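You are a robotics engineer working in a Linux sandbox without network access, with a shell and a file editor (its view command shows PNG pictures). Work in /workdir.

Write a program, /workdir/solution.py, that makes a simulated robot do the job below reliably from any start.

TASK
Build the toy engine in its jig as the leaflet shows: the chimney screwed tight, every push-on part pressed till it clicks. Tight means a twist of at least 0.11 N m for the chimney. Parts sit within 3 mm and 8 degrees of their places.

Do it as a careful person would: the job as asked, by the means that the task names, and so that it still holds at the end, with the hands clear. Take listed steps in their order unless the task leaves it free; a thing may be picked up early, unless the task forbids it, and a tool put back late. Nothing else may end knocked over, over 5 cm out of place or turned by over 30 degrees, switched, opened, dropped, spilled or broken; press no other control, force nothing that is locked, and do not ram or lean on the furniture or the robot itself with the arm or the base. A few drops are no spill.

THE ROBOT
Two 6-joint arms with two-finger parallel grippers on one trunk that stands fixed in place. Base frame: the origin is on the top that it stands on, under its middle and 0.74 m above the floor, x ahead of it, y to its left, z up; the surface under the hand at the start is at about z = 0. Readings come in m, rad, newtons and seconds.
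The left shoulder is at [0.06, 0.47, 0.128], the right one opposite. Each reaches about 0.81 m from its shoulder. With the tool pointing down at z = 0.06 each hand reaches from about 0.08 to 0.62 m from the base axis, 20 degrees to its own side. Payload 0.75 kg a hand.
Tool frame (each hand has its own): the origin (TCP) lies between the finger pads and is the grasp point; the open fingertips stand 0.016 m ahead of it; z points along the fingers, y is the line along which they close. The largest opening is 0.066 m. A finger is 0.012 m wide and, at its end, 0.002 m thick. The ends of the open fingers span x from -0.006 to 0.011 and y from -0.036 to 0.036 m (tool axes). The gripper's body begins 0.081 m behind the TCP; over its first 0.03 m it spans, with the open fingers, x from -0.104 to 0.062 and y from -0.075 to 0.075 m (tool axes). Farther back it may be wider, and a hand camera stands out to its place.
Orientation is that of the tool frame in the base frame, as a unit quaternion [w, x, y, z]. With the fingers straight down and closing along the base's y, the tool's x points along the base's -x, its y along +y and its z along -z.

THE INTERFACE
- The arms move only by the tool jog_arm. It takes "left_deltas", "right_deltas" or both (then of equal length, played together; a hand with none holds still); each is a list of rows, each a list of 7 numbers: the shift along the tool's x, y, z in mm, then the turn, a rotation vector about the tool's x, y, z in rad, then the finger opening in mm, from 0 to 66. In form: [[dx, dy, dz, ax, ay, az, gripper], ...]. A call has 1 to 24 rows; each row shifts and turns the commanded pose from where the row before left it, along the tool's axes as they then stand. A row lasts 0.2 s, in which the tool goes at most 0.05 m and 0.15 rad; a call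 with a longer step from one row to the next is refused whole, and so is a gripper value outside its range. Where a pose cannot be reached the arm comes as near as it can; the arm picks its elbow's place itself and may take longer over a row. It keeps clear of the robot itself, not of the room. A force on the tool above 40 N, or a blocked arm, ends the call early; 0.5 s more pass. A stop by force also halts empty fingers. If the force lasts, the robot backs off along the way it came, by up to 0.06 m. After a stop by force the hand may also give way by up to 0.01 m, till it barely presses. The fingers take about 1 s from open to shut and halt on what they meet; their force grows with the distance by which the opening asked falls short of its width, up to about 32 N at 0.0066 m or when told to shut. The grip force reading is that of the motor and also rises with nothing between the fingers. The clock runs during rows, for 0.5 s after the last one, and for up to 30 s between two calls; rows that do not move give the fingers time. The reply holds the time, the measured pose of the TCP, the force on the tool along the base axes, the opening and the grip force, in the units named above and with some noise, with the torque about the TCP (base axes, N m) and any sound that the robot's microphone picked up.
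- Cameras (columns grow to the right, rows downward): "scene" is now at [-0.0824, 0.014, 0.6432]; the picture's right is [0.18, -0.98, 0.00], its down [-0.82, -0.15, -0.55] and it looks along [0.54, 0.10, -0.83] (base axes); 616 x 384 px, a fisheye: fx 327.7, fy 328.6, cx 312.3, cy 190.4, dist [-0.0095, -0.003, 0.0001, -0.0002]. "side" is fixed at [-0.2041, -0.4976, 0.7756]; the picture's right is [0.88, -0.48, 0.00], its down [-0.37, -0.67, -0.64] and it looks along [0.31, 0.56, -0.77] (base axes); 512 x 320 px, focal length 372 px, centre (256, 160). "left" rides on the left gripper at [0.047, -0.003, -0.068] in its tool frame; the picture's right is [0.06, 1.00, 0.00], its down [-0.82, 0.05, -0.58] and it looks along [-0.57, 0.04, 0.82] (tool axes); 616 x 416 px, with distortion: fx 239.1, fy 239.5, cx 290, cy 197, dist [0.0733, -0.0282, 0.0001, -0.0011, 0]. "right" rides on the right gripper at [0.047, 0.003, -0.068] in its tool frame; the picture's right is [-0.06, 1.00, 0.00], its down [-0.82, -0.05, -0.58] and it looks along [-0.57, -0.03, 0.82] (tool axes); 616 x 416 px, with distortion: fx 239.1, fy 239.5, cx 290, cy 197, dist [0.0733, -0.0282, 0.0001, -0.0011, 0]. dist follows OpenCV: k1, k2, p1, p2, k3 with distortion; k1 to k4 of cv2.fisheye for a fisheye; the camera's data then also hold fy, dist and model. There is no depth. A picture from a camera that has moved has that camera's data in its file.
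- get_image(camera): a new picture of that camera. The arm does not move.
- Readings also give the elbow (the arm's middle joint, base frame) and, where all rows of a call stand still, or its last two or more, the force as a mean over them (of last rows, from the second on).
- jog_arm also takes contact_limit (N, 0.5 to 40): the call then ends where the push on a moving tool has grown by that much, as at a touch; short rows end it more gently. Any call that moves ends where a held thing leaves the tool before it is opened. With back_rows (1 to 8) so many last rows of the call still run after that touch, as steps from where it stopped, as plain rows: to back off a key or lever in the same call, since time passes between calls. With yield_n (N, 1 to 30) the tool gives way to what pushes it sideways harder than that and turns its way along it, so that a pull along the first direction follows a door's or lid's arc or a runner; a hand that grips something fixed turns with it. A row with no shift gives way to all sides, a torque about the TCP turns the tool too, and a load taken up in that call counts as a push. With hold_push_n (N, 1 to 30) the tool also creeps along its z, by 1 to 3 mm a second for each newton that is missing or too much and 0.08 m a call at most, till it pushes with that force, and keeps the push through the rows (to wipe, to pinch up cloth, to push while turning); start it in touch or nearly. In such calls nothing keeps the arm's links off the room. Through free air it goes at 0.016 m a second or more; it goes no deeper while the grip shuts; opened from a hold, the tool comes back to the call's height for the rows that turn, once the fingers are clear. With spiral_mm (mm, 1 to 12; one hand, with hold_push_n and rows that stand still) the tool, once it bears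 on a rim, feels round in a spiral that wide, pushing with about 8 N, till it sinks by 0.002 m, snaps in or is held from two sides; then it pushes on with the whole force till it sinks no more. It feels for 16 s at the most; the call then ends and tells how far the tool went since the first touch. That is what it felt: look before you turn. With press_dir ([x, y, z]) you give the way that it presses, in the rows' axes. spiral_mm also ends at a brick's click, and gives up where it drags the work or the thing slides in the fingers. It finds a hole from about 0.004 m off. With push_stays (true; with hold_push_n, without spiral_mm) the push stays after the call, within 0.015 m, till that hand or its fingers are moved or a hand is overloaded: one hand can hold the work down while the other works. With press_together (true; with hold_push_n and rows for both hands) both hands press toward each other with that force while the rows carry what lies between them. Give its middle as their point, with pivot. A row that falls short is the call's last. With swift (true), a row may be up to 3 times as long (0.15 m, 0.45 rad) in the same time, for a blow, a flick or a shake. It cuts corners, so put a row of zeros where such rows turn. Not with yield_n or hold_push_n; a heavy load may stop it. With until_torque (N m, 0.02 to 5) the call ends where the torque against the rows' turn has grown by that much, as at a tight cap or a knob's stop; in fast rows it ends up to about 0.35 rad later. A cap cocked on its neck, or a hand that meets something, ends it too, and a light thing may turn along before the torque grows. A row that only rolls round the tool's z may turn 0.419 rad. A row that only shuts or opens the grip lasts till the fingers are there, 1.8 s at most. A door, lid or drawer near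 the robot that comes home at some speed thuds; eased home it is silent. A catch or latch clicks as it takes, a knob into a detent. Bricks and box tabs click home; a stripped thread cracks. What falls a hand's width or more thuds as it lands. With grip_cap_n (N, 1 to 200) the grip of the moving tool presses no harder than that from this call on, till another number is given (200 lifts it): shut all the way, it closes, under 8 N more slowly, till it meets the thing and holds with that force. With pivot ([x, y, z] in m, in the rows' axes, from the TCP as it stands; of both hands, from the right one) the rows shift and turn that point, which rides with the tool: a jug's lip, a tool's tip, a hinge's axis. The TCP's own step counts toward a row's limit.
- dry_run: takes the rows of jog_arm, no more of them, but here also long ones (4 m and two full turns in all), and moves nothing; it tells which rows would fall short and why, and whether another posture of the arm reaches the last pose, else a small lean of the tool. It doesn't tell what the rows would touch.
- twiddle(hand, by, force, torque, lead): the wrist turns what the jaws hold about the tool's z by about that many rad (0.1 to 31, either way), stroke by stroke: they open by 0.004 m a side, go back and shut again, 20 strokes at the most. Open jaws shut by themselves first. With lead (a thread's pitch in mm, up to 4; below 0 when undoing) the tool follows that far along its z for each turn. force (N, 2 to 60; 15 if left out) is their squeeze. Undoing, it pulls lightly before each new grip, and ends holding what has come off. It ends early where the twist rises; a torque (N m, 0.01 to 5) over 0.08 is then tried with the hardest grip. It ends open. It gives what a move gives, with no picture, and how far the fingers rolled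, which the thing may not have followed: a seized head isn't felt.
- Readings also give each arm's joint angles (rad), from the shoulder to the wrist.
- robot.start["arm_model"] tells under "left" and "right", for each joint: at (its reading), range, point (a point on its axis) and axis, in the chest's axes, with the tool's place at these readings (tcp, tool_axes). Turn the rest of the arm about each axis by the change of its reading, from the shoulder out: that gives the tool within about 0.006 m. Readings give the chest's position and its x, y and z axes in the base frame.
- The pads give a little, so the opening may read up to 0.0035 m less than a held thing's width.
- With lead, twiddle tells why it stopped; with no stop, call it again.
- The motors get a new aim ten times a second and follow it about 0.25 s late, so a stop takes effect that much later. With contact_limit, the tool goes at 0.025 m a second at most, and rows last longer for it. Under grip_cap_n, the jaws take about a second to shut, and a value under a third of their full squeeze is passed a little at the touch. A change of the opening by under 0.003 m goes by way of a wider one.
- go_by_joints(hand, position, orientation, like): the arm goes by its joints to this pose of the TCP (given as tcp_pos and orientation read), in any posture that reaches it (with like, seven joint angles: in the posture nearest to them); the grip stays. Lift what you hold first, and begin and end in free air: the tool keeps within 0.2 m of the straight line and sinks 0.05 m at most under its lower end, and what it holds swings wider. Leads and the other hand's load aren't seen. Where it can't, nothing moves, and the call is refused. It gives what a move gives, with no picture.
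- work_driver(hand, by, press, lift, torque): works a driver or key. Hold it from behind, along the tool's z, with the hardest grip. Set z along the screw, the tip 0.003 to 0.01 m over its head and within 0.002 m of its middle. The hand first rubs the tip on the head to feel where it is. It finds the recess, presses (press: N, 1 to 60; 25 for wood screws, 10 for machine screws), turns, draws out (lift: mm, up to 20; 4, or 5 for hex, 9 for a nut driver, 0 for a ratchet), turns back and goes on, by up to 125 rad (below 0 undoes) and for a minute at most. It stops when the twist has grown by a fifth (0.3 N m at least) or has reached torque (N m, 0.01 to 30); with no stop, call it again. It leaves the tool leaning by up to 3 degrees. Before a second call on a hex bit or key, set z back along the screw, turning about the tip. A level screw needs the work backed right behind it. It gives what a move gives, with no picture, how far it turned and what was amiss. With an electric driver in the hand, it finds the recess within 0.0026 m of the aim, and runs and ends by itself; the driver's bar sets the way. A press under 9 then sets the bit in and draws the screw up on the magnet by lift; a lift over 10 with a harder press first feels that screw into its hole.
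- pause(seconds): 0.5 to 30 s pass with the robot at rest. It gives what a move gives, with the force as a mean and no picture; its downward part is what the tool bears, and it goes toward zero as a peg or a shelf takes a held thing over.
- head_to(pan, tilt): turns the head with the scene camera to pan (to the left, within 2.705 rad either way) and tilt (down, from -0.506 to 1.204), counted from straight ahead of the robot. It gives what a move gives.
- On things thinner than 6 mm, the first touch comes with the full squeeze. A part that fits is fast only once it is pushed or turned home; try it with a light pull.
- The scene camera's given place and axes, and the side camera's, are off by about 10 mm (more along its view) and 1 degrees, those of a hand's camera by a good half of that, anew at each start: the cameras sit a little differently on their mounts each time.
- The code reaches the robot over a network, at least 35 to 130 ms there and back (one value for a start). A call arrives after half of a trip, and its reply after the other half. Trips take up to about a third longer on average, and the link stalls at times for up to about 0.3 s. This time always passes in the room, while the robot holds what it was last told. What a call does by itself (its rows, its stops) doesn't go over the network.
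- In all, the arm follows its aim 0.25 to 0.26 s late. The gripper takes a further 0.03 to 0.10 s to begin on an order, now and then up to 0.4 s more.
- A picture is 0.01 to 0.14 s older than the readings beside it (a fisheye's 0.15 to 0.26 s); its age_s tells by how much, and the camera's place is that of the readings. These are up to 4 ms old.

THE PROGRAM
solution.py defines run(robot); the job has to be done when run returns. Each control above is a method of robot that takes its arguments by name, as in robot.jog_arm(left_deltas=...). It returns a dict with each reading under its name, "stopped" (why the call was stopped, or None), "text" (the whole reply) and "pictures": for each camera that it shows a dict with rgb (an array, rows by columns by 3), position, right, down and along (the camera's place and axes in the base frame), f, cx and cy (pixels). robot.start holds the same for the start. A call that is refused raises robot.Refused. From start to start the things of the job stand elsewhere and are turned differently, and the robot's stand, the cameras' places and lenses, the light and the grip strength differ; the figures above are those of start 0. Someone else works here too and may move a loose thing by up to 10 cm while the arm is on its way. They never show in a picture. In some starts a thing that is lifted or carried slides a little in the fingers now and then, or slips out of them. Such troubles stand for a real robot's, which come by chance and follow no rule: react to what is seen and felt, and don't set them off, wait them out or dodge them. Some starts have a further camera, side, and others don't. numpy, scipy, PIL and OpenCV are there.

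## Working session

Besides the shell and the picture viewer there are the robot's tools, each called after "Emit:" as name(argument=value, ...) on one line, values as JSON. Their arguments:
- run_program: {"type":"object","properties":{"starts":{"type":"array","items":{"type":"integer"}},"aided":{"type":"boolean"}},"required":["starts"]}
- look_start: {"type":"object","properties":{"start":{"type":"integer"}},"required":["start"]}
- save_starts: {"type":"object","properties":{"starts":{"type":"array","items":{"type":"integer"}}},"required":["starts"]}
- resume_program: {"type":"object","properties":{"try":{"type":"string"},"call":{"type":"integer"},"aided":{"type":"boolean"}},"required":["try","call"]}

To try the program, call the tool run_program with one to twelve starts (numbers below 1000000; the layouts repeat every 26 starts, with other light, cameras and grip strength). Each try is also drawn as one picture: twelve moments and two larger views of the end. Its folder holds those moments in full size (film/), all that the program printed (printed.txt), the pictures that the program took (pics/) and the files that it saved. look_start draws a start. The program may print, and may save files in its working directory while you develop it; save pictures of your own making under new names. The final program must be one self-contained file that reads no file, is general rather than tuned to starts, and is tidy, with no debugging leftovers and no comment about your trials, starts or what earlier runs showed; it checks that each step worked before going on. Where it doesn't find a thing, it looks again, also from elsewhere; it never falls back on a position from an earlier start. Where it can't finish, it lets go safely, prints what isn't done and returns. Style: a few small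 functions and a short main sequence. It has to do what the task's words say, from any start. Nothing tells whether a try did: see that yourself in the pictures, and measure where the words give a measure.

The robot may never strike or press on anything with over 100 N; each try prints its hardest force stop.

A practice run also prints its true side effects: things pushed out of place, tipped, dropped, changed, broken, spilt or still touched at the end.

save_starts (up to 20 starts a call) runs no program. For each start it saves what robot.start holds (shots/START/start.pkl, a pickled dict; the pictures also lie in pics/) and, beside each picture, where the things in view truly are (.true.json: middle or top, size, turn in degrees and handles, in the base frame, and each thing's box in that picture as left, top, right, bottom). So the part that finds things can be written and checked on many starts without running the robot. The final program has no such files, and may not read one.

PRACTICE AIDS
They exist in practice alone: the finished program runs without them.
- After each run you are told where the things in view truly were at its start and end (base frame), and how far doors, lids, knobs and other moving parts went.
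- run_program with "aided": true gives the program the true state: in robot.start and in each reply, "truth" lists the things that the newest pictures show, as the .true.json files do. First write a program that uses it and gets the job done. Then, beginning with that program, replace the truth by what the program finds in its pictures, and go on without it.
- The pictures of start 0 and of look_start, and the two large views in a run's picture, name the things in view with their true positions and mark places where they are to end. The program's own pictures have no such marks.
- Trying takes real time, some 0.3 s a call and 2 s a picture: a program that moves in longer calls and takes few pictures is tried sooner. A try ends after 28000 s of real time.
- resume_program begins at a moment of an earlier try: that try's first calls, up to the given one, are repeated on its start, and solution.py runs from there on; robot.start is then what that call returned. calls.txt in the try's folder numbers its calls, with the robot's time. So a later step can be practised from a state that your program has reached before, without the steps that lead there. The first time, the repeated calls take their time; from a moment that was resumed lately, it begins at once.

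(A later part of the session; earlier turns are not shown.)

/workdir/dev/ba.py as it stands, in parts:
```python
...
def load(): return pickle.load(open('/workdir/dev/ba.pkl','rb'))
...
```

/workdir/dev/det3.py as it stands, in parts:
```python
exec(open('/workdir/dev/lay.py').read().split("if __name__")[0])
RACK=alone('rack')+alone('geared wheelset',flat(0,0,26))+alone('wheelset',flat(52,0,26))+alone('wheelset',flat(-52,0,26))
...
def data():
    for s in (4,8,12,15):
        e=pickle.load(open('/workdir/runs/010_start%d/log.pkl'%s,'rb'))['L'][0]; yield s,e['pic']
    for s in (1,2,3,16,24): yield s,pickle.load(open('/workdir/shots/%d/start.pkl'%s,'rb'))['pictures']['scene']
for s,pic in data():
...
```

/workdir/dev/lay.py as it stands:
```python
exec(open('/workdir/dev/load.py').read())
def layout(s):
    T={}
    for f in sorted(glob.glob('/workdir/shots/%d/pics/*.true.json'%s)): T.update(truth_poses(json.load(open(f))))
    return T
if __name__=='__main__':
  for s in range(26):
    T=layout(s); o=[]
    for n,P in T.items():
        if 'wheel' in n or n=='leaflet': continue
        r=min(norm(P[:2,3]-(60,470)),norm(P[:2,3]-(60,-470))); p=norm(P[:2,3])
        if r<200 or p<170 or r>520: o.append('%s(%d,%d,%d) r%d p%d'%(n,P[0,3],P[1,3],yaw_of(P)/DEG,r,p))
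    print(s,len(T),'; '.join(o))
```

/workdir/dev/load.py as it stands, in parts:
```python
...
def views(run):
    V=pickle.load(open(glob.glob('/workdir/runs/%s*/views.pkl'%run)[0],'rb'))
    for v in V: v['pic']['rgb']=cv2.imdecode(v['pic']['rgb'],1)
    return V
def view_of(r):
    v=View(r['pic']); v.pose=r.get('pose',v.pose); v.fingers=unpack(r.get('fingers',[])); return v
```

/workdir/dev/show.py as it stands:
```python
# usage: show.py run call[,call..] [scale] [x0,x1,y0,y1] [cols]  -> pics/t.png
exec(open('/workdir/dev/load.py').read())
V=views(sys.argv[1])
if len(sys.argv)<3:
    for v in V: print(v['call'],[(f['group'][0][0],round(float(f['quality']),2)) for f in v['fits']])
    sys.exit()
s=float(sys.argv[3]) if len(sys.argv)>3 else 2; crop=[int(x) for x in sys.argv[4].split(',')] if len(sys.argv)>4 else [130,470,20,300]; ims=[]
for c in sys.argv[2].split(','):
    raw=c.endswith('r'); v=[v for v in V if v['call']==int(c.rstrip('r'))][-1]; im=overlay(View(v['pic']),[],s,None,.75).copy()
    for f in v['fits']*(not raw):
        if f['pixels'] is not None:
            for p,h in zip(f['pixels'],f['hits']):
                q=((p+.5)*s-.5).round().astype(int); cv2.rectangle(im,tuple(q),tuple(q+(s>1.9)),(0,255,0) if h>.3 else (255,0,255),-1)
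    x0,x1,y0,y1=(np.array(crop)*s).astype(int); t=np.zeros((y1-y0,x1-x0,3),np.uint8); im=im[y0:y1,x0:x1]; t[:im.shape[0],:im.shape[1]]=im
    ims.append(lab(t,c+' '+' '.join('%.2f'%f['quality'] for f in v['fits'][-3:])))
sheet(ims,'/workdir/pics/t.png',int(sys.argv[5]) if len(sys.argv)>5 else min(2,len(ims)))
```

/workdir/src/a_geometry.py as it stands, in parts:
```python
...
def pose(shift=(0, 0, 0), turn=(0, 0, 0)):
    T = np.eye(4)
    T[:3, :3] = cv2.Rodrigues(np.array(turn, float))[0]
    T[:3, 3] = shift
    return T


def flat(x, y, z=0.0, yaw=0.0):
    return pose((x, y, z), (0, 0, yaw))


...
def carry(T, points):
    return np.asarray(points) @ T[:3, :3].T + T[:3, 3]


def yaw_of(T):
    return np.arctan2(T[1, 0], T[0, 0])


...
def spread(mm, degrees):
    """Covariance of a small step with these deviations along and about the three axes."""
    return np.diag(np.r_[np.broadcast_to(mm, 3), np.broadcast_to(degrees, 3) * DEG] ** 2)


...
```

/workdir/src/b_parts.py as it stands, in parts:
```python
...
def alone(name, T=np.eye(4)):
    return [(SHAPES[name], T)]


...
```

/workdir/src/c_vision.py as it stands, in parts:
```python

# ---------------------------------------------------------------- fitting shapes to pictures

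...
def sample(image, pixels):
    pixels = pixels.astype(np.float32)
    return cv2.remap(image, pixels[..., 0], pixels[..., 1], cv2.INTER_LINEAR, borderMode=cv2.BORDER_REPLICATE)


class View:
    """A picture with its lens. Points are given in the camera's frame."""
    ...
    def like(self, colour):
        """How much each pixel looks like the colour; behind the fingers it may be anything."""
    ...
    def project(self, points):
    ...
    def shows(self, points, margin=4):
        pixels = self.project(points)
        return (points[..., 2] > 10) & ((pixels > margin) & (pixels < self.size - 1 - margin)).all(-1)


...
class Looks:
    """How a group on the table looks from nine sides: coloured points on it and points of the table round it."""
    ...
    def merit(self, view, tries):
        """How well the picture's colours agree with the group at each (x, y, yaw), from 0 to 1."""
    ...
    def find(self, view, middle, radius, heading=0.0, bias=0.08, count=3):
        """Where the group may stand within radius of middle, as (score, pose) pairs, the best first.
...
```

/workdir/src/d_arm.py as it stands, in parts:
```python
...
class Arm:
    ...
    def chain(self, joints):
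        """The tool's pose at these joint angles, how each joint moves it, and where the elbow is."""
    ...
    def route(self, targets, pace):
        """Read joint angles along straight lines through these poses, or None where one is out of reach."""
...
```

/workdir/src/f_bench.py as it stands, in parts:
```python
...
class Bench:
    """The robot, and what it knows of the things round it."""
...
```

Emit:
run_program(starts=[1,4,5,0])

```text
start 1: the program ran to its end; ended at 255 s after 121 calls; force stops 0; side effects: none; picture: runs/033_start1/film.png
truly, at the start (base frame, m): engine chassis middle [0.047, 0.25, 0.012], turned -106.0 degrees; geared wheelset middle [0.14, 0.26, 0.026], turned -90.0 degrees; plain wheelset middle [0.14, 0.312, 0.026], turned -90.0 degrees; plain wheelset middle [0.14, 0.208, 0.026], turned -90.0 degrees; engine motor middle [0.258, 0.106, 0.008], turned -107.0 degrees; ballast weight middle [0.226, 0.245, 0.011], turned -91.0 degrees; green boiler middle [0.138, -0.153, 0.025], turned -100.0 degrees; green cell middle [0.214, 0.332, 0.007], turned -80.0 degrees; red footplate middle [0.05, -0.241, 0.035], turned -97.0 degrees; chimney middle [0.315, -0.065, 0.015], turned -67.0 degrees; yellow dome middle [0.268, -0.112, 0.009], turned -70.0 degrees; headlamp middle [0.137, -0.249, 0.009], turned -125.0 degrees; blue cab middle [0.209, -0.303, 0.022], turned -109.0 degrees; cab roof middle [0.366, -0.165, 0.007], turned -81.0 degrees; coal bunker middle [0.337, -0.237, 0.012], turned -123.0 degrees; engine leaflet middle [0.461, 0.136, 0.133], turned -95.0 degrees
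truly, at the end (base frame, m): engine chassis middle [0.074, 0.202, 0.02], turned -85.0 degrees; geared wheelset middle [0.14, 0.26, 0.026], turned -90.0 degrees; plain wheelset middle [0.14, 0.312, 0.026], turned -90.0 degrees; plain wheelset middle [0.14, 0.208, 0.026], turned -90.0 degrees; engine motor middle [0.258, 0.106, 0.008], turned -107.0 degrees; ballast weight middle [0.226, 0.245, 0.011], turned -91.0 degrees; green boiler middle [0.138, -0.153, 0.025], turned -100.0 degrees; green cell middle [0.214, 0.332, 0.007], turned -80.0 degrees; red footplate middle [0.05, -0.241, 0.035], turned -97.0 degrees; chimney middle [0.315, -0.065, 0.015], turned -67.0 degrees; yellow dome middle [0.268, -0.112, 0.009], turned -70.0 degrees; headlamp middle [0.137, -0.249, 0.009], turned -125.0 degrees; blue cab middle [0.209, -0.303, 0.022], turned -109.0 degrees; cab roof middle [0.366, -0.165, 0.007], turned -81.0 degrees; coal bunker middle [0.337, -0.237, 0.012], turned -123.0 degrees; label feeder middle [0.196, -0.72, 0.038], turned -90.0 degrees
chassis: stopped in row 10 (left hand): the held thing left the tool; the commanded pose is now the measured one
chassis: the hand cannot get at it
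chassis: the hand cannot get at it
chassis: the hand cannot get at it
chassis: out of reach
chassis: out of reach
Stopped: the chassis could not be put on. Not put on: chassis, geared wheelset, wheelset, wheelset, motor, weight, cell, footplate, boiler, chimney, dome, headlamp, bunker, cab, roof

start 4: the program ran to its end; ended at 178 s after 90 calls; force stops 0; side effects: loco chassis is still touched; picture: runs/033_start4/film.png
truly, at the start (base frame, m): engine chassis middle [0.06, 0.299, 0.012], turned -100.0 degrees; geared wheelset middle [0.14, 0.26, 0.026], turned -90.0 degrees; plain wheelset middle [0.14, 0.312, 0.026], turned -90.0 degrees; plain wheelset middle [0.14, 0.208, 0.026], turned -90.0 degrees; engine motor middle [0.283, 0.098, 0.008], turned -88.0 degrees; ballast weight middle [0.331, 0.239, 0.011], turned -84.0 degrees; green boiler middle [0.16, -0.206, 0.025], turned -100.0 degrees; green cell middle [0.294, 0.318, 0.007], turned -119.0 degrees; red footplate middle [0.015, -0.203, 0.035], turned -83.0 degrees; chimney middle [0.346, -0.08, 0.015], turned -80.0 degrees; yellow dome middle [0.226, -0.175, 0.009], turned -89.0 degrees; headlamp middle [0.111, -0.165, 0.009], turned -95.0 degrees; blue cab middle [0.14, -0.348, 0.022], turned -113.0 degrees; cab roof middle [0.294, -0.143, 0.007], turned -86.0 degrees; coal bunker middle [0.285, -0.307, 0.012], turned -107.0 degrees; engine leaflet middle [0.498, -0.112, 0.133], turned -98.0 degrees
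truly, at the end (base frame, m): engine chassis middle [-0.018, 0.204, 0.142], turned 62.0 degrees; geared wheelset middle [0.14, 0.26, 0.026], turned -90.0 degrees; plain wheelset middle [0.14, 0.312, 0.026], turned -90.0 degrees; plain wheelset middle [0.14, 0.208, 0.026], turned -90.0 degrees; engine motor middle [0.283, 0.098, 0.008], turned -88.0 degrees; ballast weight middle [0.331, 0.239, 0.011], turned -84.0 degrees; green boiler middle [0.16, -0.206, 0.025], turned -100.0 degrees; green cell middle [0.294, 0.318, 0.007], turned -119.0 degrees; red footplate middle [0.015, -0.203, 0.035], turned -83.0 degrees; chimney middle [0.346, -0.08, 0.015], turned -80.0 degrees; yellow dome middle [0.226, -0.175, 0.009], turned -89.0 degrees; headlamp middle [0.111, -0.165, 0.009], turned -95.0 degrees; blue cab middle [0.14, -0.348, 0.022], turned -113.0 degrees; cab roof middle [0.294, -0.143, 0.007], turned -86.0 degrees; coal bunker middle [0.285, -0.307, 0.012], turned -107.0 degrees; label feeder middle [0.196, -0.72, 0.038], turned -90.0 degrees
chassis: out of reach
chassis: there is no free spot for it
chassis: there is no free spot for it
chassis: stopped in row 8 (left hand): the arm was blocked (upper arm on something outside); the commanded pose is now the measured one
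chassis: stopped in row 8 (left hand): the arm was blocked (upper arm on something outside); the commanded pose is now the measured one
chassis: stopped in row 8 (left hand): the arm was blocked (upper arm on something outside); the commanded pose is now the measured one
Stopped: the chassis could not be put on. Not put on: chassis, geared wheelset, wheelset, wheelset, motor, weight, cell, footplate, boiler, chimney, dome, headlamp, bunker, cab, roof

start 5: the program ran to its end; ended at 150 s after 94 calls; force stops 0; side effects: none; picture: runs/033_start5/film.png
truly, at the start (base frame, m): engine chassis middle [-0.003, 0.283, 0.012], turned -92.0 degrees; geared wheelset middle [0.14, 0.26, 0.026], turned -90.0 degrees; plain wheelset middle [0.14, 0.312, 0.026], turned -90.0 degrees; plain wheelset middle [0.14, 0.208, 0.026], turned -90.0 degrees; engine motor middle [0.292, 0.061, 0.008], turned -56.0 degrees; ballast weight middle [0.195, 0.203, 0.011], turned -89.0 degrees; green boiler middle [0.169, -0.166, 0.025], turned -87.0 degrees; green cell middle [0.274, 0.255, 0.007], turned -100.0 degrees; red footplate middle [-0.001, -0.239, 0.035], turned -95.0 degrees; chimney middle [0.323, -0.055, 0.015], turned -75.0 degrees; yellow dome middle [0.249, -0.199, 0.009], turned -52.0 degrees; headlamp middle [0.267, -0.143, 0.009], turned -83.0 degrees; blue cab middle [0.116, -0.259, 0.022], turned -102.0 degrees; cab roof middle [0.329, -0.128, 0.007], turned -107.0 degrees; coal bunker middle [0.304, -0.23, 0.012], turned -92.0 degrees; engine leaflet middle [0.497, 0.085, 0.133], turned -89.0 degrees
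truly, at the end (base frame, m): engine chassis middle [-0.003, 0.283, 0.012], turned -92.0 degrees; geared wheelset middle [0.14, 0.26, 0.026], turned -90.0 degrees; plain wheelset middle [0.14, 0.312, 0.026], turned -90.0 degrees; plain wheelset middle [0.14, 0.208, 0.026], turned -90.0 degrees; engine motor middle [0.292, 0.061, 0.008], turned -56.0 degrees; ballast weight middle [0.195, 0.203, 0.011], turned -89.0 degrees; green boiler middle [0.169, -0.166, 0.025], turned -87.0 degrees; green cell middle [0.274, 0.255, 0.007], turned -100.0 degrees; red footplate middle [-0.001, -0.239, 0.035], turned -95.0 degrees; chimney middle [0.323, -0.055, 0.015], turned -75.0 degrees; yellow dome middle [0.249, -0.199, 0.009], turned -52.0 degrees; headlamp middle [0.267, -0.143, 0.009], turned -83.0 degrees; blue cab middle [0.116, -0.259, 0.022], turned -102.0 degrees; cab roof middle [0.329, -0.128, 0.007], turned -107.0 degrees; coal bunker middle [0.304, -0.23, 0.012], turned -92.0 degrees; label feeder middle [0.196, -0.72, 0.038], turned -90.0 degrees
chassis: stopped in row 7 (left hand): the arm was blocked (upper arm on something outside); the commanded pose is now the measured one
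chassis: stopped in row 5 (left hand): the arm was blocked (upper arm on something outside); the commanded pose is now the measured one
chassis: stopped in row 5 (left hand): the arm was blocked (upper arm on something outside); the commanded pose is now the measured one
chassis: stopped in row 7 (left hand): the arm was blocked; the commanded pose is now the measured one
chassis: stopped in row 7 (left hand): the arm was blocked (upper arm on something outside); the commanded pose is now the measured one
chassis: stopped in row 4 (left hand): the arm was blocked (upper arm on something outside); the commanded pose is now the measured one
Stopped: the chassis could not be put on. Not put on: chassis, geared wheelset, wheelset, wheelset, motor, weight, cell, footplate, boiler, chimney, dome, headlamp, bunker, cab, roof

start 0: the program ran to its end; ended at 1421 s after 897 calls; force stops 0; side effects: none; picture: runs/033_start0/film.png
truly, at the start (base frame, m): engine chassis middle [0.041, 0.218, 0.012], turned -92.0 degrees; geared wheelset middle [0.14, 0.26, 0.026], turned -90.0 degrees; plain wheelset middle [0.14, 0.312, 0.026], turned -90.0 degrees; plain wheelset middle [0.14, 0.208, 0.026], turned -90.0 degrees; engine motor middle [0.243, 0.106, 0.008], turned -106.0 degrees; ballast weight middle [0.251, 0.272, 0.011], turned -56.0 degrees; green boiler middle [0.116, -0.173, 0.025], turned -94.0 degrees; green cell middle [0.153, 0.377, 0.007], turned -119.0 degrees; red footplate middle [0.033, -0.177, 0.035], turned -93.0 degrees; chimney middle [0.247, -0.082, 0.015], turned -101.0 degrees; yellow dome middle [0.275, -0.217, 0.009], turned -60.0 degrees; headlamp middle [0.171, -0.298, 0.009], turned -109.0 degrees; blue cab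 middle [0.084, -0.314, 0.022], turned -106.0 degrees; cab roof middle [0.297, -0.164, 0.007], turned -91.0 degrees; coal bunker middle [0.376, -0.173, 0.012], turned -68.0 degrees; engine leaflet middle [0.413, 0.096, 0.133], turned -89.0 degrees
truly, at the end (base frame, m): engine chassis middle [0.164, 0.026, 0.034], turned -90.0 degrees; geared wheelset middle [0.164, 0.059, 0.03], turned -90.0 degrees; plain wheelset middle [0.163, 0.015, 0.03], turned -90.0 degrees; plain wheelset middle [0.163, -0.028, 0.03], turned -90.0 degrees; engine motor middle [0.164, 0.076, 0.038], turned -91.0 degrees; ballast weight middle [0.164, -0.046, 0.035], turned 0.0 degrees; green boiler middle [0.165, -0.008, 0.079], turned -90.0 degrees; green cell middle [0.164, 0.016, 0.04], turned -90.0 degrees; red footplate middle [0.164, 0.019, 0.072], turned -90.0 degrees; chimney middle [0.165, -0.037, 0.11], turned -122.0 degrees; yellow dome middle [0.165, -0.001, 0.105], turned -61.0 degrees; headlamp middle [0.165, -0.059, 0.063], turned -90.0 degrees; blue cab middle [0.164, 0.058, 0.076], turned -90.0 degrees; cab roof middle [0.164, 0.058, 0.099], turned -90.0 degrees; coal bunker middle [0.164, 0.092, 0.066], turned -90.0 degrees; label feeder middle [0.196, -0.72, 0.038], turned -90.0 degrees
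weight: stopped in row 7 (left hand): the held thing left the tool; the commanded pose is now the measured one
The engine is built.
```

```bash
cd /workdir; for s in 1 4 5; do echo "== $s"; sed -n '/CHECKPOINT before chassis/,$p' runs/033_start$s/log.txt | grep -v survey | cut -c1-210 | awk '!(/grasp/ && n++>5)' | head -24; done; grep END runs/033_start0/log.txt
```

```text
== 1
[58] CHECKPOINT before chassis real 94 cpu 24 sim 79
[60] anchor 0.67 [ 7.44 7.91 4.38 -0.53 1.01 0.16]
[61] grasp 15.0 [ 2.3 0. 20. 0. 180. 0. ] [ [228., 439., 259.] ,  [194., 340., 177.] ,  [ 40., 242., 95.] ,  [ 40., 242., 95.] ]
[63] near [( 0.34 ,  [ 3.35, -0.25, 0.13]  , ( 0.12 ,  [47.28, -0.17, 0.11]  , ( 0.11 ,  [-40.17, -0.32, 0.11]  ]
[63] see chassis 0.79 700 [-0.14 -0.01 0.47 -0.02 -0.09 -0. ]
[66] see chassis 0.76 700 [ 0.09 -0.38 0.36 -0.03 -0.12 -0.13]
[69] gripped 39.7 [-0.52 0.51 -0.54]
[70] held [ 0.69 ] [-0.35 0.28 0.05 -0.09 0.05 0.23]
[72] way [ [ 39., 238., 90.] ,  [121., 128., 90.] ,  [203., 18., 90.] ,  [203., 18., 74.] ]
[73]  >> jog_arm ['stopped in row 10 (left hand : the held thing left the tool; the commanded pose is now the measured one']
[73] TROUBLE chassis stopped in row 10 (left hand : the held thing left the tool; the commanded pose is now the measured one
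[79] way [ [148., 86., 150.] ,  [249., 258., 205.] ,  [230., 430., 260.] ,  [230., 430., 260.] ]
[82] anchor 0.67 [ 7.2 7.75 4.44 -0.54 1.02 0.18]
[84] anchor 0.7 [ 7.98 6.44 3.71 -0.63 0.65 0.2 ]
[86] anchor 0.7 [ 6.17 3.06 5.53 -0.67 1.27 -0.03]
[88] anchor 0.72 [ 6.4 3.75 5.23 -0.81 0.97 0.07]
[89] grasp -57.8 [ 2.3 0. 20. 0. 180. 0. ] [ [229., 434., 260.] ,  [209., 314., 177.] ,  [ 69., 193., 95.] ,  [ 69., 193., 95.] ]
[91] near [( 0.06 ,  [40.98, -4.5 , -0.28]  , ( 0.03 ,  [-44.25, -1.79, 177.7 ]  , ( 0.02 ,  [ 0.08, 34.35, 84.67]  ]
[91] see chassis 0.22 700 [-0.44 -5.02 -0.15 0.04 0. -0.29]
[92] way [ [ 63., 197., 93.] ,  [206., 313., 177.] ,  [230., 430., 260.] ,  [230., 430., 260.] ]
[95] anchor 0.71 [ 8.01 3.07 5.09 -0.94 0.96 0.01]
[97] anchor 0.69 [ 7.67 5.87 3.52 -0.68 0.67 0.23]
[99] anchor 0.7 [ 6.14 3.13 5.36 -0.67 1.28 -0.02]
[101] anchor 0.73 [ 6.09 3.83 4.28 -0.77 1. 0.04]
== 4
[61] CHECKPOINT before chassis real 100 cpu 26 sim 80
[63] anchor 0.67 [-3.5 -1.05 0.19 -0.45 -0.24 -0.49]
[64] grasp -1.9 [ 2.3 0. 20. 0. 180. 0. ] [ [230., 431., 263.] ,  [230., 293., 179.] ,  [ 55., 293., 95.] ,  [ 55., 293., 95.] ]
[66] near [( 0.12 ,  [ 7.67, -0.99, -179.44]  , ( 0.06 ,  [66.68, -0.42, 0.56]  , ( 0.01 ,  [ 57.38, -50.49, 81.27]  ]
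[66] see chassis 0.53 700 [-0.9 0.01 -1.01 0.02 -0.1 -0.01]
[67] grasp -2.14 [ -6.36 0. 19.86 178.46 -0. 23.49] [ [ 56., 295., 95.] ,  [ 54., 288., 94.] ,  [ 52., 281., 94.] ,  [ 52., 281., 94.] ]
[69] near [( 0.08 ,  [-0.72, 0.36, 0.07]  , ( 0.04 ,  [ -90.25, 0.27, -179.95]  , ( 0.0 ,  [ 0.53, 112.9 , -150.27]  ]
[69] see chassis 0.5 700 [-0.16 -0.01 -0.98 0.02 -0.08 -0.01]
[73] see chassis 0.45 700 [-0.15 -0.39 0.03 0.02 -0.14 -0.02]
[75] gripped 39.4 [-0.98 -0.74 0.63]
[76] held [ 0.43 ,  0.39 ] [-0.1 -0.38 0.94 0.02 -0.1 0. ]
[77] spot -0.72 [ 9.95 221.51 0.17 0.01 0.01 -89.79] False
[77] spot -0.97 [ 10.06 191.51 0.17 0.01 0.01 -89.79] False
[77] spot -3.01 [ 9.84 251.51 0.18 0.01 0. -64.79] False
[78] spot -3.22 [ 9.95 221.51 0.17 0.01 0.01 -114.79] True
[81] held [ 0.19 ,  0.32 ] [ 0.74 -0.26 -1.67 0.06 10.05 0.07]
[83]  >> jog_arm ["left hand out of reach, approached as far as the arm can: row 1 (row 1: the arm would meet the robot's body; short by 0.008 m and 0.017 rad "]
[83] TROUBLE chassis out of reach
[85] held [ 0.37 ,  0.38 ] [-0.31 0.22 0.73 -0.04 1.78 -0.47]
[85] spot -14.35 [219.62 312.29 0.21 0.01 0.01 -89.79] False
[85] spot -15.44 [310.17 162.63 0.19 0.01 0. -64.79] False
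[85] spot -16.98 [249.84 252.4 0.2 0.01 0. -64.79] False
[85] spot -17.5 [219.84 252.29 0.2 0.01 0.01 -89.79] False
[85] spot -19.76 [249.95 222.4 0.19 0.01 0. -64.79] False
== 5
[61] CHECKPOINT before chassis real 100 cpu 26 sim 80
[63] anchor 0.71 [ 7.06 -2.91 -12.89 -0.16 1.08 0.45]
[64] grasp 15.0 [ 2.3 0. 20. 0. 180. 0. ] [ [227., 430., 263.] ,  [176., 353., 179.] ,  [ 4., 276., 95.] ,  [ 4., 276., 95.] ]
[65]  >> jog_arm ['the left upper arm leant on something, up to 52 N', 'hardest press of base, trunk or arm so far: 51 N', 'stopped in row 7 (left hand : the arm was blocked (upper arm on something outside ; th
[65] TROUBLE chassis stopped in row 7 (left hand : the arm was blocked (upper arm on something outside ; the commanded pose is now the measured one
[66]  >> jog_arm ['the left upper arm leant on something, up to 31 N', 'hardest press of base, trunk or arm so far: 51 N']
[67]  >> jog_arm ['hardest press of base, trunk or arm so far: 51 N']
[68]  >> jog_arm ['the left upper arm leant on something, up to 20 N', 'hardest press of base, trunk or arm so far: 51 N']
[69]  >> jog_arm ['the left upper arm leant on something, up to 22 N', 'hardest press of base, trunk or arm so far: 51 N']
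[70]  >> jog_arm ['the left upper arm leant on something, up to 20 N', 'hardest press of base, trunk or arm so far: 51 N']
[71] grasp 15.0 [ 2.3 0. 20. 0. 180. 0. ] [ [178., 352., 227.] ,  [151., 314., 161.] ,  [ 4., 276., 95.] ,  [ 4., 276., 95.] ]
[72]  >> jog_arm ['the left upper arm leant on something, up to 35 N', 'hardest press of base, trunk or arm so far: 51 N', 'stopped in row 5 (left hand : the arm was blocked (upper arm on something outside ; th
[72] TROUBLE chassis stopped in row 5 (left hand : the arm was blocked (upper arm on something outside ; the commanded pose is now the measured one
[73]  >> jog_arm ['the left upper arm leant on something, up to 11 N', 'hardest press of base, trunk or arm so far: 51 N']
[74]  >> jog_arm ['the left upper arm leant on something, up to 14 N', 'hardest press of base, trunk or arm so far: 51 N']
[75]  >> jog_arm ['the left upper arm leant on something, up to 21 N', 'hardest press of base, trunk or arm so far: 51 N']
[76]  >> jog_arm ['the left upper arm leant on something, up to 19 N', 'hardest press of base, trunk or arm so far: 51 N']
[77]  >> jog_arm ['hardest press of base, trunk or arm so far: 51 N']
[78] grasp 15.0 [ 2.3 0. 20. 0. 180. 0. ] [ [171., 340., 253.] ,  [147., 308., 174.] ,  [ 4., 276., 95.] ,  [ 4., 276., 95.] ]
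[79]  >> jog_arm ['the left upper arm leant on something, up to 26 N', 'hardest press of base, trunk or arm so far: 51 N', 'stopped in row 5 (left hand : the arm was blocked (upper arm on something outside ; th
[79] TROUBLE chassis stopped in row 5 (left hand : the arm was blocked (upper arm on something outside ; the commanded pose is now the measured one
[80]  >> jog_arm ['hardest press of base, trunk or arm so far: 51 N']
[81]  >> jog_arm ['hardest press of base, trunk or arm so far: 51 N']
[82]  >> jog_arm ['the left upper arm leant on something, up to 23 N', 'hardest press of base, trunk or arm so far: 51 N']
[897] END real 1635 cpu 234 sim 1420
```

View /workdir/runs/033_start1/film.png

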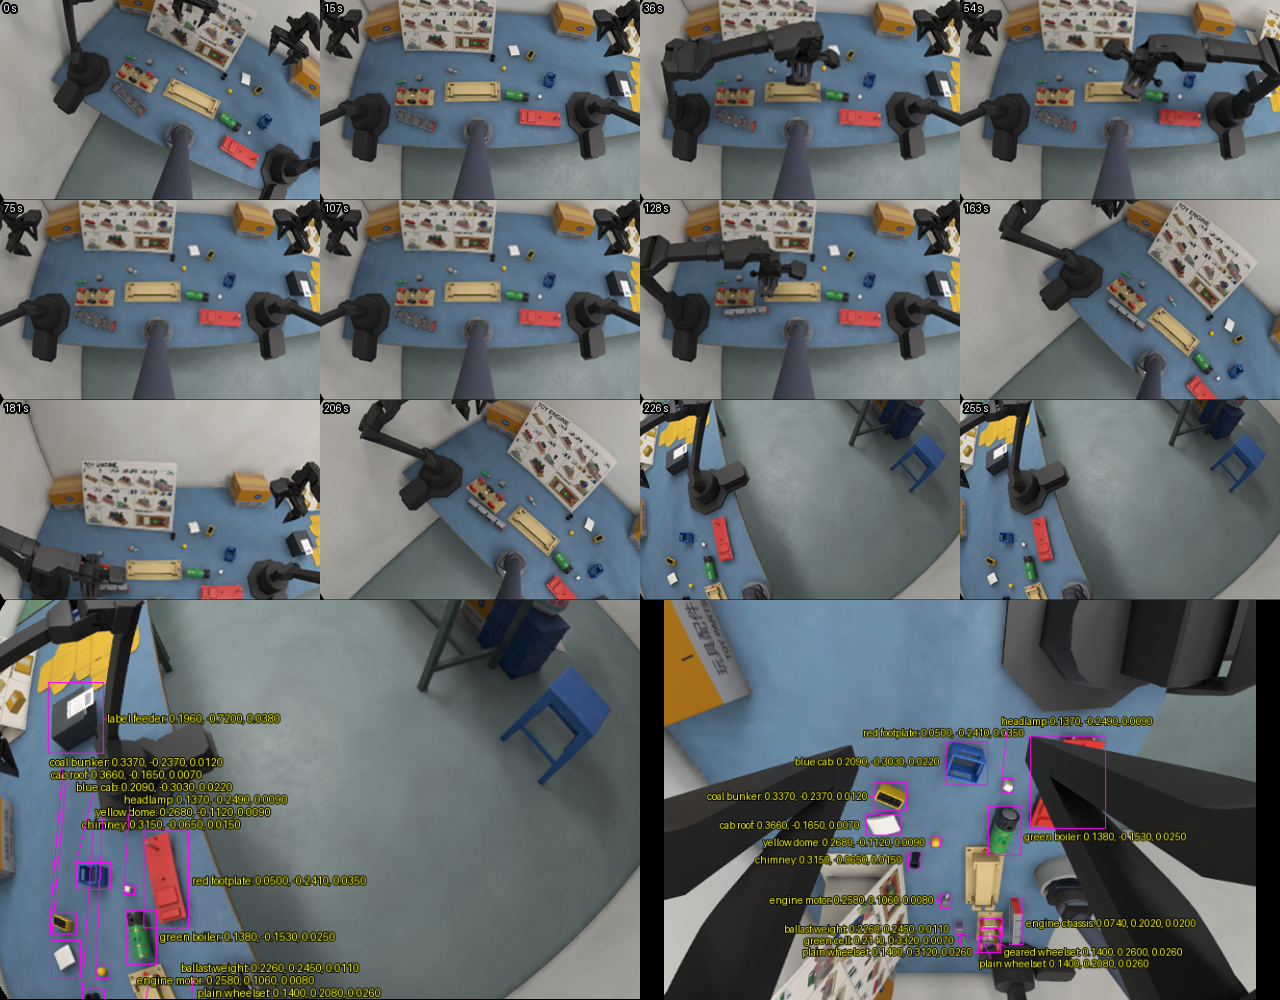

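```bash
cd /workdir
cat > dev/mk.py <<'E'
exec(open('/workdir/dev/lay.py').read().split("if __name__")[0])
class NoRobot:
    def __init__(s,k): s.start=pickle.load(open('/workdir/shots/%d/start.pkl'%k,'rb'))
    def dry_run(s,**k): return {'text':''}
def put(a,T): a.joints=a.route([T],100)[-1]; a.command=T; a.sag=0*a.sag
E
python - <<'E'
exec(open('/workdir/dev/mk.py').read())
b=Bench(NoRobot(0)); a=b.arms[0]; H=lambda x,y,z,yaw=-90,lean=0: flat(x,y,z,yaw*DEG)@pose(turn=lean*DEG*Y)@FINGERS_DOWN
out=lambda T: round(a.chain(a.route([T],100)[-1])[2][1]-470)
put(a,H(230,430,260))
print([ (a.chain(j)[0][:3,3].round(),round(a.chain(j)[2][1]-470)) for j in a.route([H(176,353,179),H(4,276,95)],35)])
for p in ((230,430,260),(55,293,20),(55,293,95),(140,312,32),(140,312,107),(4,276,20),(4,276,95),(214,332,95),(153,377,20),(153,377,95),(200,334,95),(250,250,150)):
    print(p,[out(H(*p,-90,l)) for l in (0,12,25)])
print(a.pivots)
E
python dev/show.py 033_start4 66 1.3 0,616,0,416; cp pics/t.png pics/t1.png; python - <<'E'
import cv2,numpy as np,glob
f=sorted(glob.glob('/workdir/runs/033_start5/film/*'));print(f[-6:])
a=cv2.imread('/workdir/pics/t1.png'); b=cv2.imread([x for x in f if 'end' not in x][-3]); b=cv2.resize(b,(int(b.shape[1]*a.shape[0]/b.shape[0]),a.shape[0])); cv2.imwrite('/workdir/pics/t.png',np.hstack([a,b]))
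E
```

```text
[(array([216., 411., 240.]), 46), (array([203., 392., 219.]), 66), (array([189., 372., 199.]), 83), (array([176., 353., 179.]), 96), (array([147., 340., 165.]), 118), (array([119., 327., 151.]), 131), (array([ 90., 315., 137.]), 132), (array([ 61., 302., 123.]), 119), (array([ 33., 289., 109.]), 95), (array([  4., 276.,  95.]), 65)]
(230, 430, 260) [28, 47, 52]
(55, 293, 20) [35, -13, -64]
(55, 293, 95) [96, 47, -6]
(140, 312, 32) [43, 3, -46]
(140, 312, 107) [91, 53, 7]
(4, 276, 20) [8, -34, -80]
(4, 276, 95) [65, 21, -28]
(214, 332, 95) [42, 21, -12]
(153, 377, 20) [65, 38, -10]
(153, 377, 95) [108, 91, 52]
(200, 334, 95) [53, 30, -5]
(250, 250, 150) [-2, -29, -63]
[[ 60.19 469.99  80.  ]
 [ 60.19 469.99 128.  ]
 [190.36 282.86 332.  ]
 [297.13 129.34 403.  ]
 [350.41  52.63 438.6 ]
 [349.31  54.13 333.8 ]]
['/workdir/runs/033_start5/film/06_75s.png', '/workdir/runs/033_start5/film/07_80s.png', '/workdir/runs/033_start5/film/08_106s.png', '/workdir/runs/033_start5/film/09_126s.png', '/workdir/runs/033_start5/film/10_139s.png', '/workdir/runs/033_start5/film/11_150s.png']
```

View /workdir/pics/t.png

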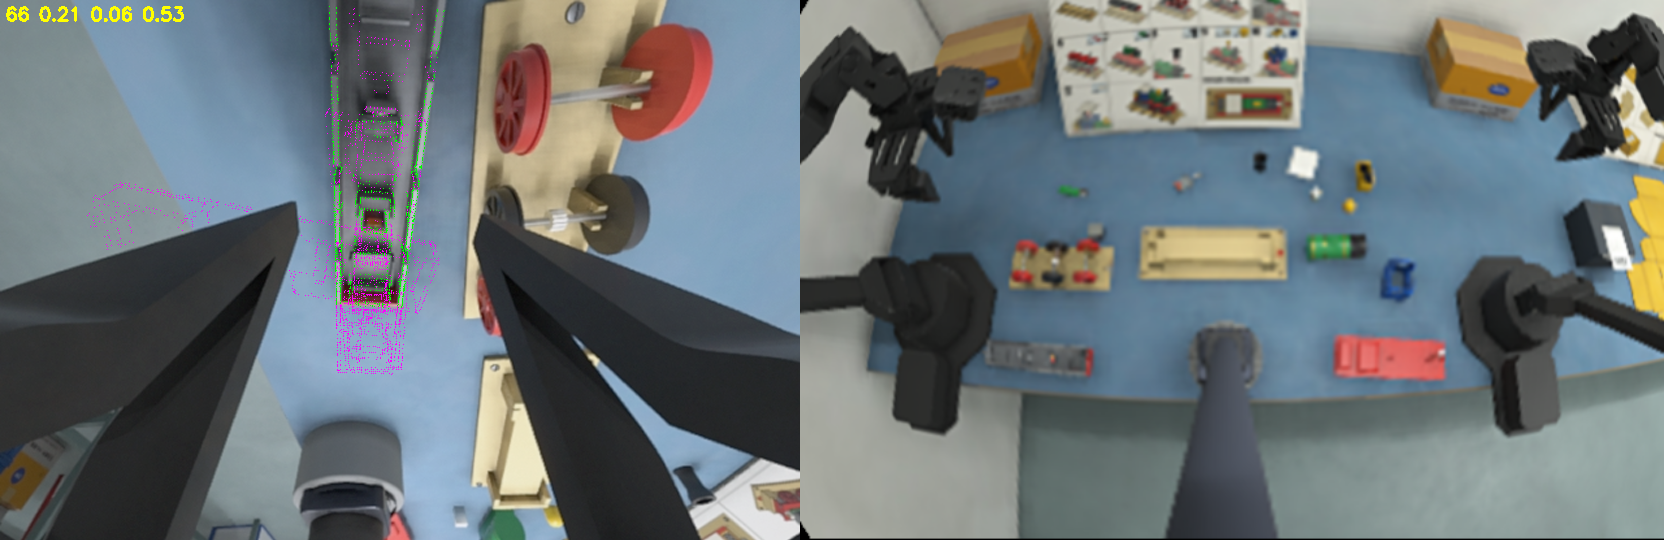

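```bash
cd /workdir; python - <<'E'
exec(open('/workdir/dev/mk.py').read())
pics=[(r,view_of([v for v in views(r) if v['pic'].get('model')=='fisheye'][0])) for r in ('033_start1','033_start4','033_start5')]
pics+=[(s,View(NoRobot(s).start['pictures']['scene'])) for s in (16,24)]
ims=[]
for r,v in pics:
    g=np.stack(np.meshgrid(np.arange(-900,901,10),np.arange(-1100,1101,10),[0],indexing='ij'),-1)[:,:,0]
    p=carry(inv(v.pose),g); t=(sample(v.like(TABLE),v.project(p))>0.3)&v.shows(p)
    t=cv2.morphologyEx(t.astype(np.uint8),cv2.MORPH_OPEN,np.ones((3,3)))
    q=g[t>0]; print(r,q.min(0),q.max(0),np.percentile(q[:,1],[0.5,99.5])); ims.append(t[::-1,::-1]*255)
cv2.imwrite('pics/t.png',np.hstack(ims))
v=view_of([v for v in views('033_start4') if v['call']==66][0]); L=Looks(alone('chassis'))
print([(round(s,2),six(T)[[0,1,5]]) for s,T in L.find(v,np.r_[55,293,0],110,-90*DEG)])
for x,y,a in ((54.6,291,-100),(53.5,285,80)):
    T=flat(x,y,0,a*DEG); f=Fit(v,alone('chassis'),inv(v.pose)@T,spread(3,(1,1,3)),v.fingers); T=v.pose@f.pose; print(f.quality,six(T),L.merit(v,np.array([[*T[:2,3],yaw_of(T)]])))
print(v.rgb[224:232,284])
E
```

```text
033_start1 [  -40 -1040     0] [660 680   0] [-944.85  670.  ]
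033_start4 [  -60 -1020     0] [640 630   0] [-960.  620.]
033_start5 [  -40 -1020     0] [620 650   0] [-930.  650.]
16 [-380 -560    0] [290 860   0] [-550.  830.]
24 [ -120 -1100     0] [580 580   0] [-1020.05   570.  ]
[(np.float64(0.12), array([ 52.54, 286.98,  80.5 ])), (np.float64(0.06), array([ 42.4 , 226.37, -99.49])), (np.float64(0.01), array([ -4.57, 247.64, -18.68]))]
0.6543721781098492 [ 53.71 293.76  -1.13   0.04  -0.02 -99.52] [0.25]
0.5381241392066279 [ 52.43 286.23  -1.56   0.43  -0.44  80.5 ] [0.25]
[[52.5  26.86 28.  ]
 [49.69 15.74 16.8 ]
 [54.38 16.67 17.73]
 [57.19 17.6  17.73]
 [62.81 19.45 20.53]
 [69.38 22.23 23.33]
 [73.12 22.23 22.4 ]
 [76.88 21.3  21.47]]
```

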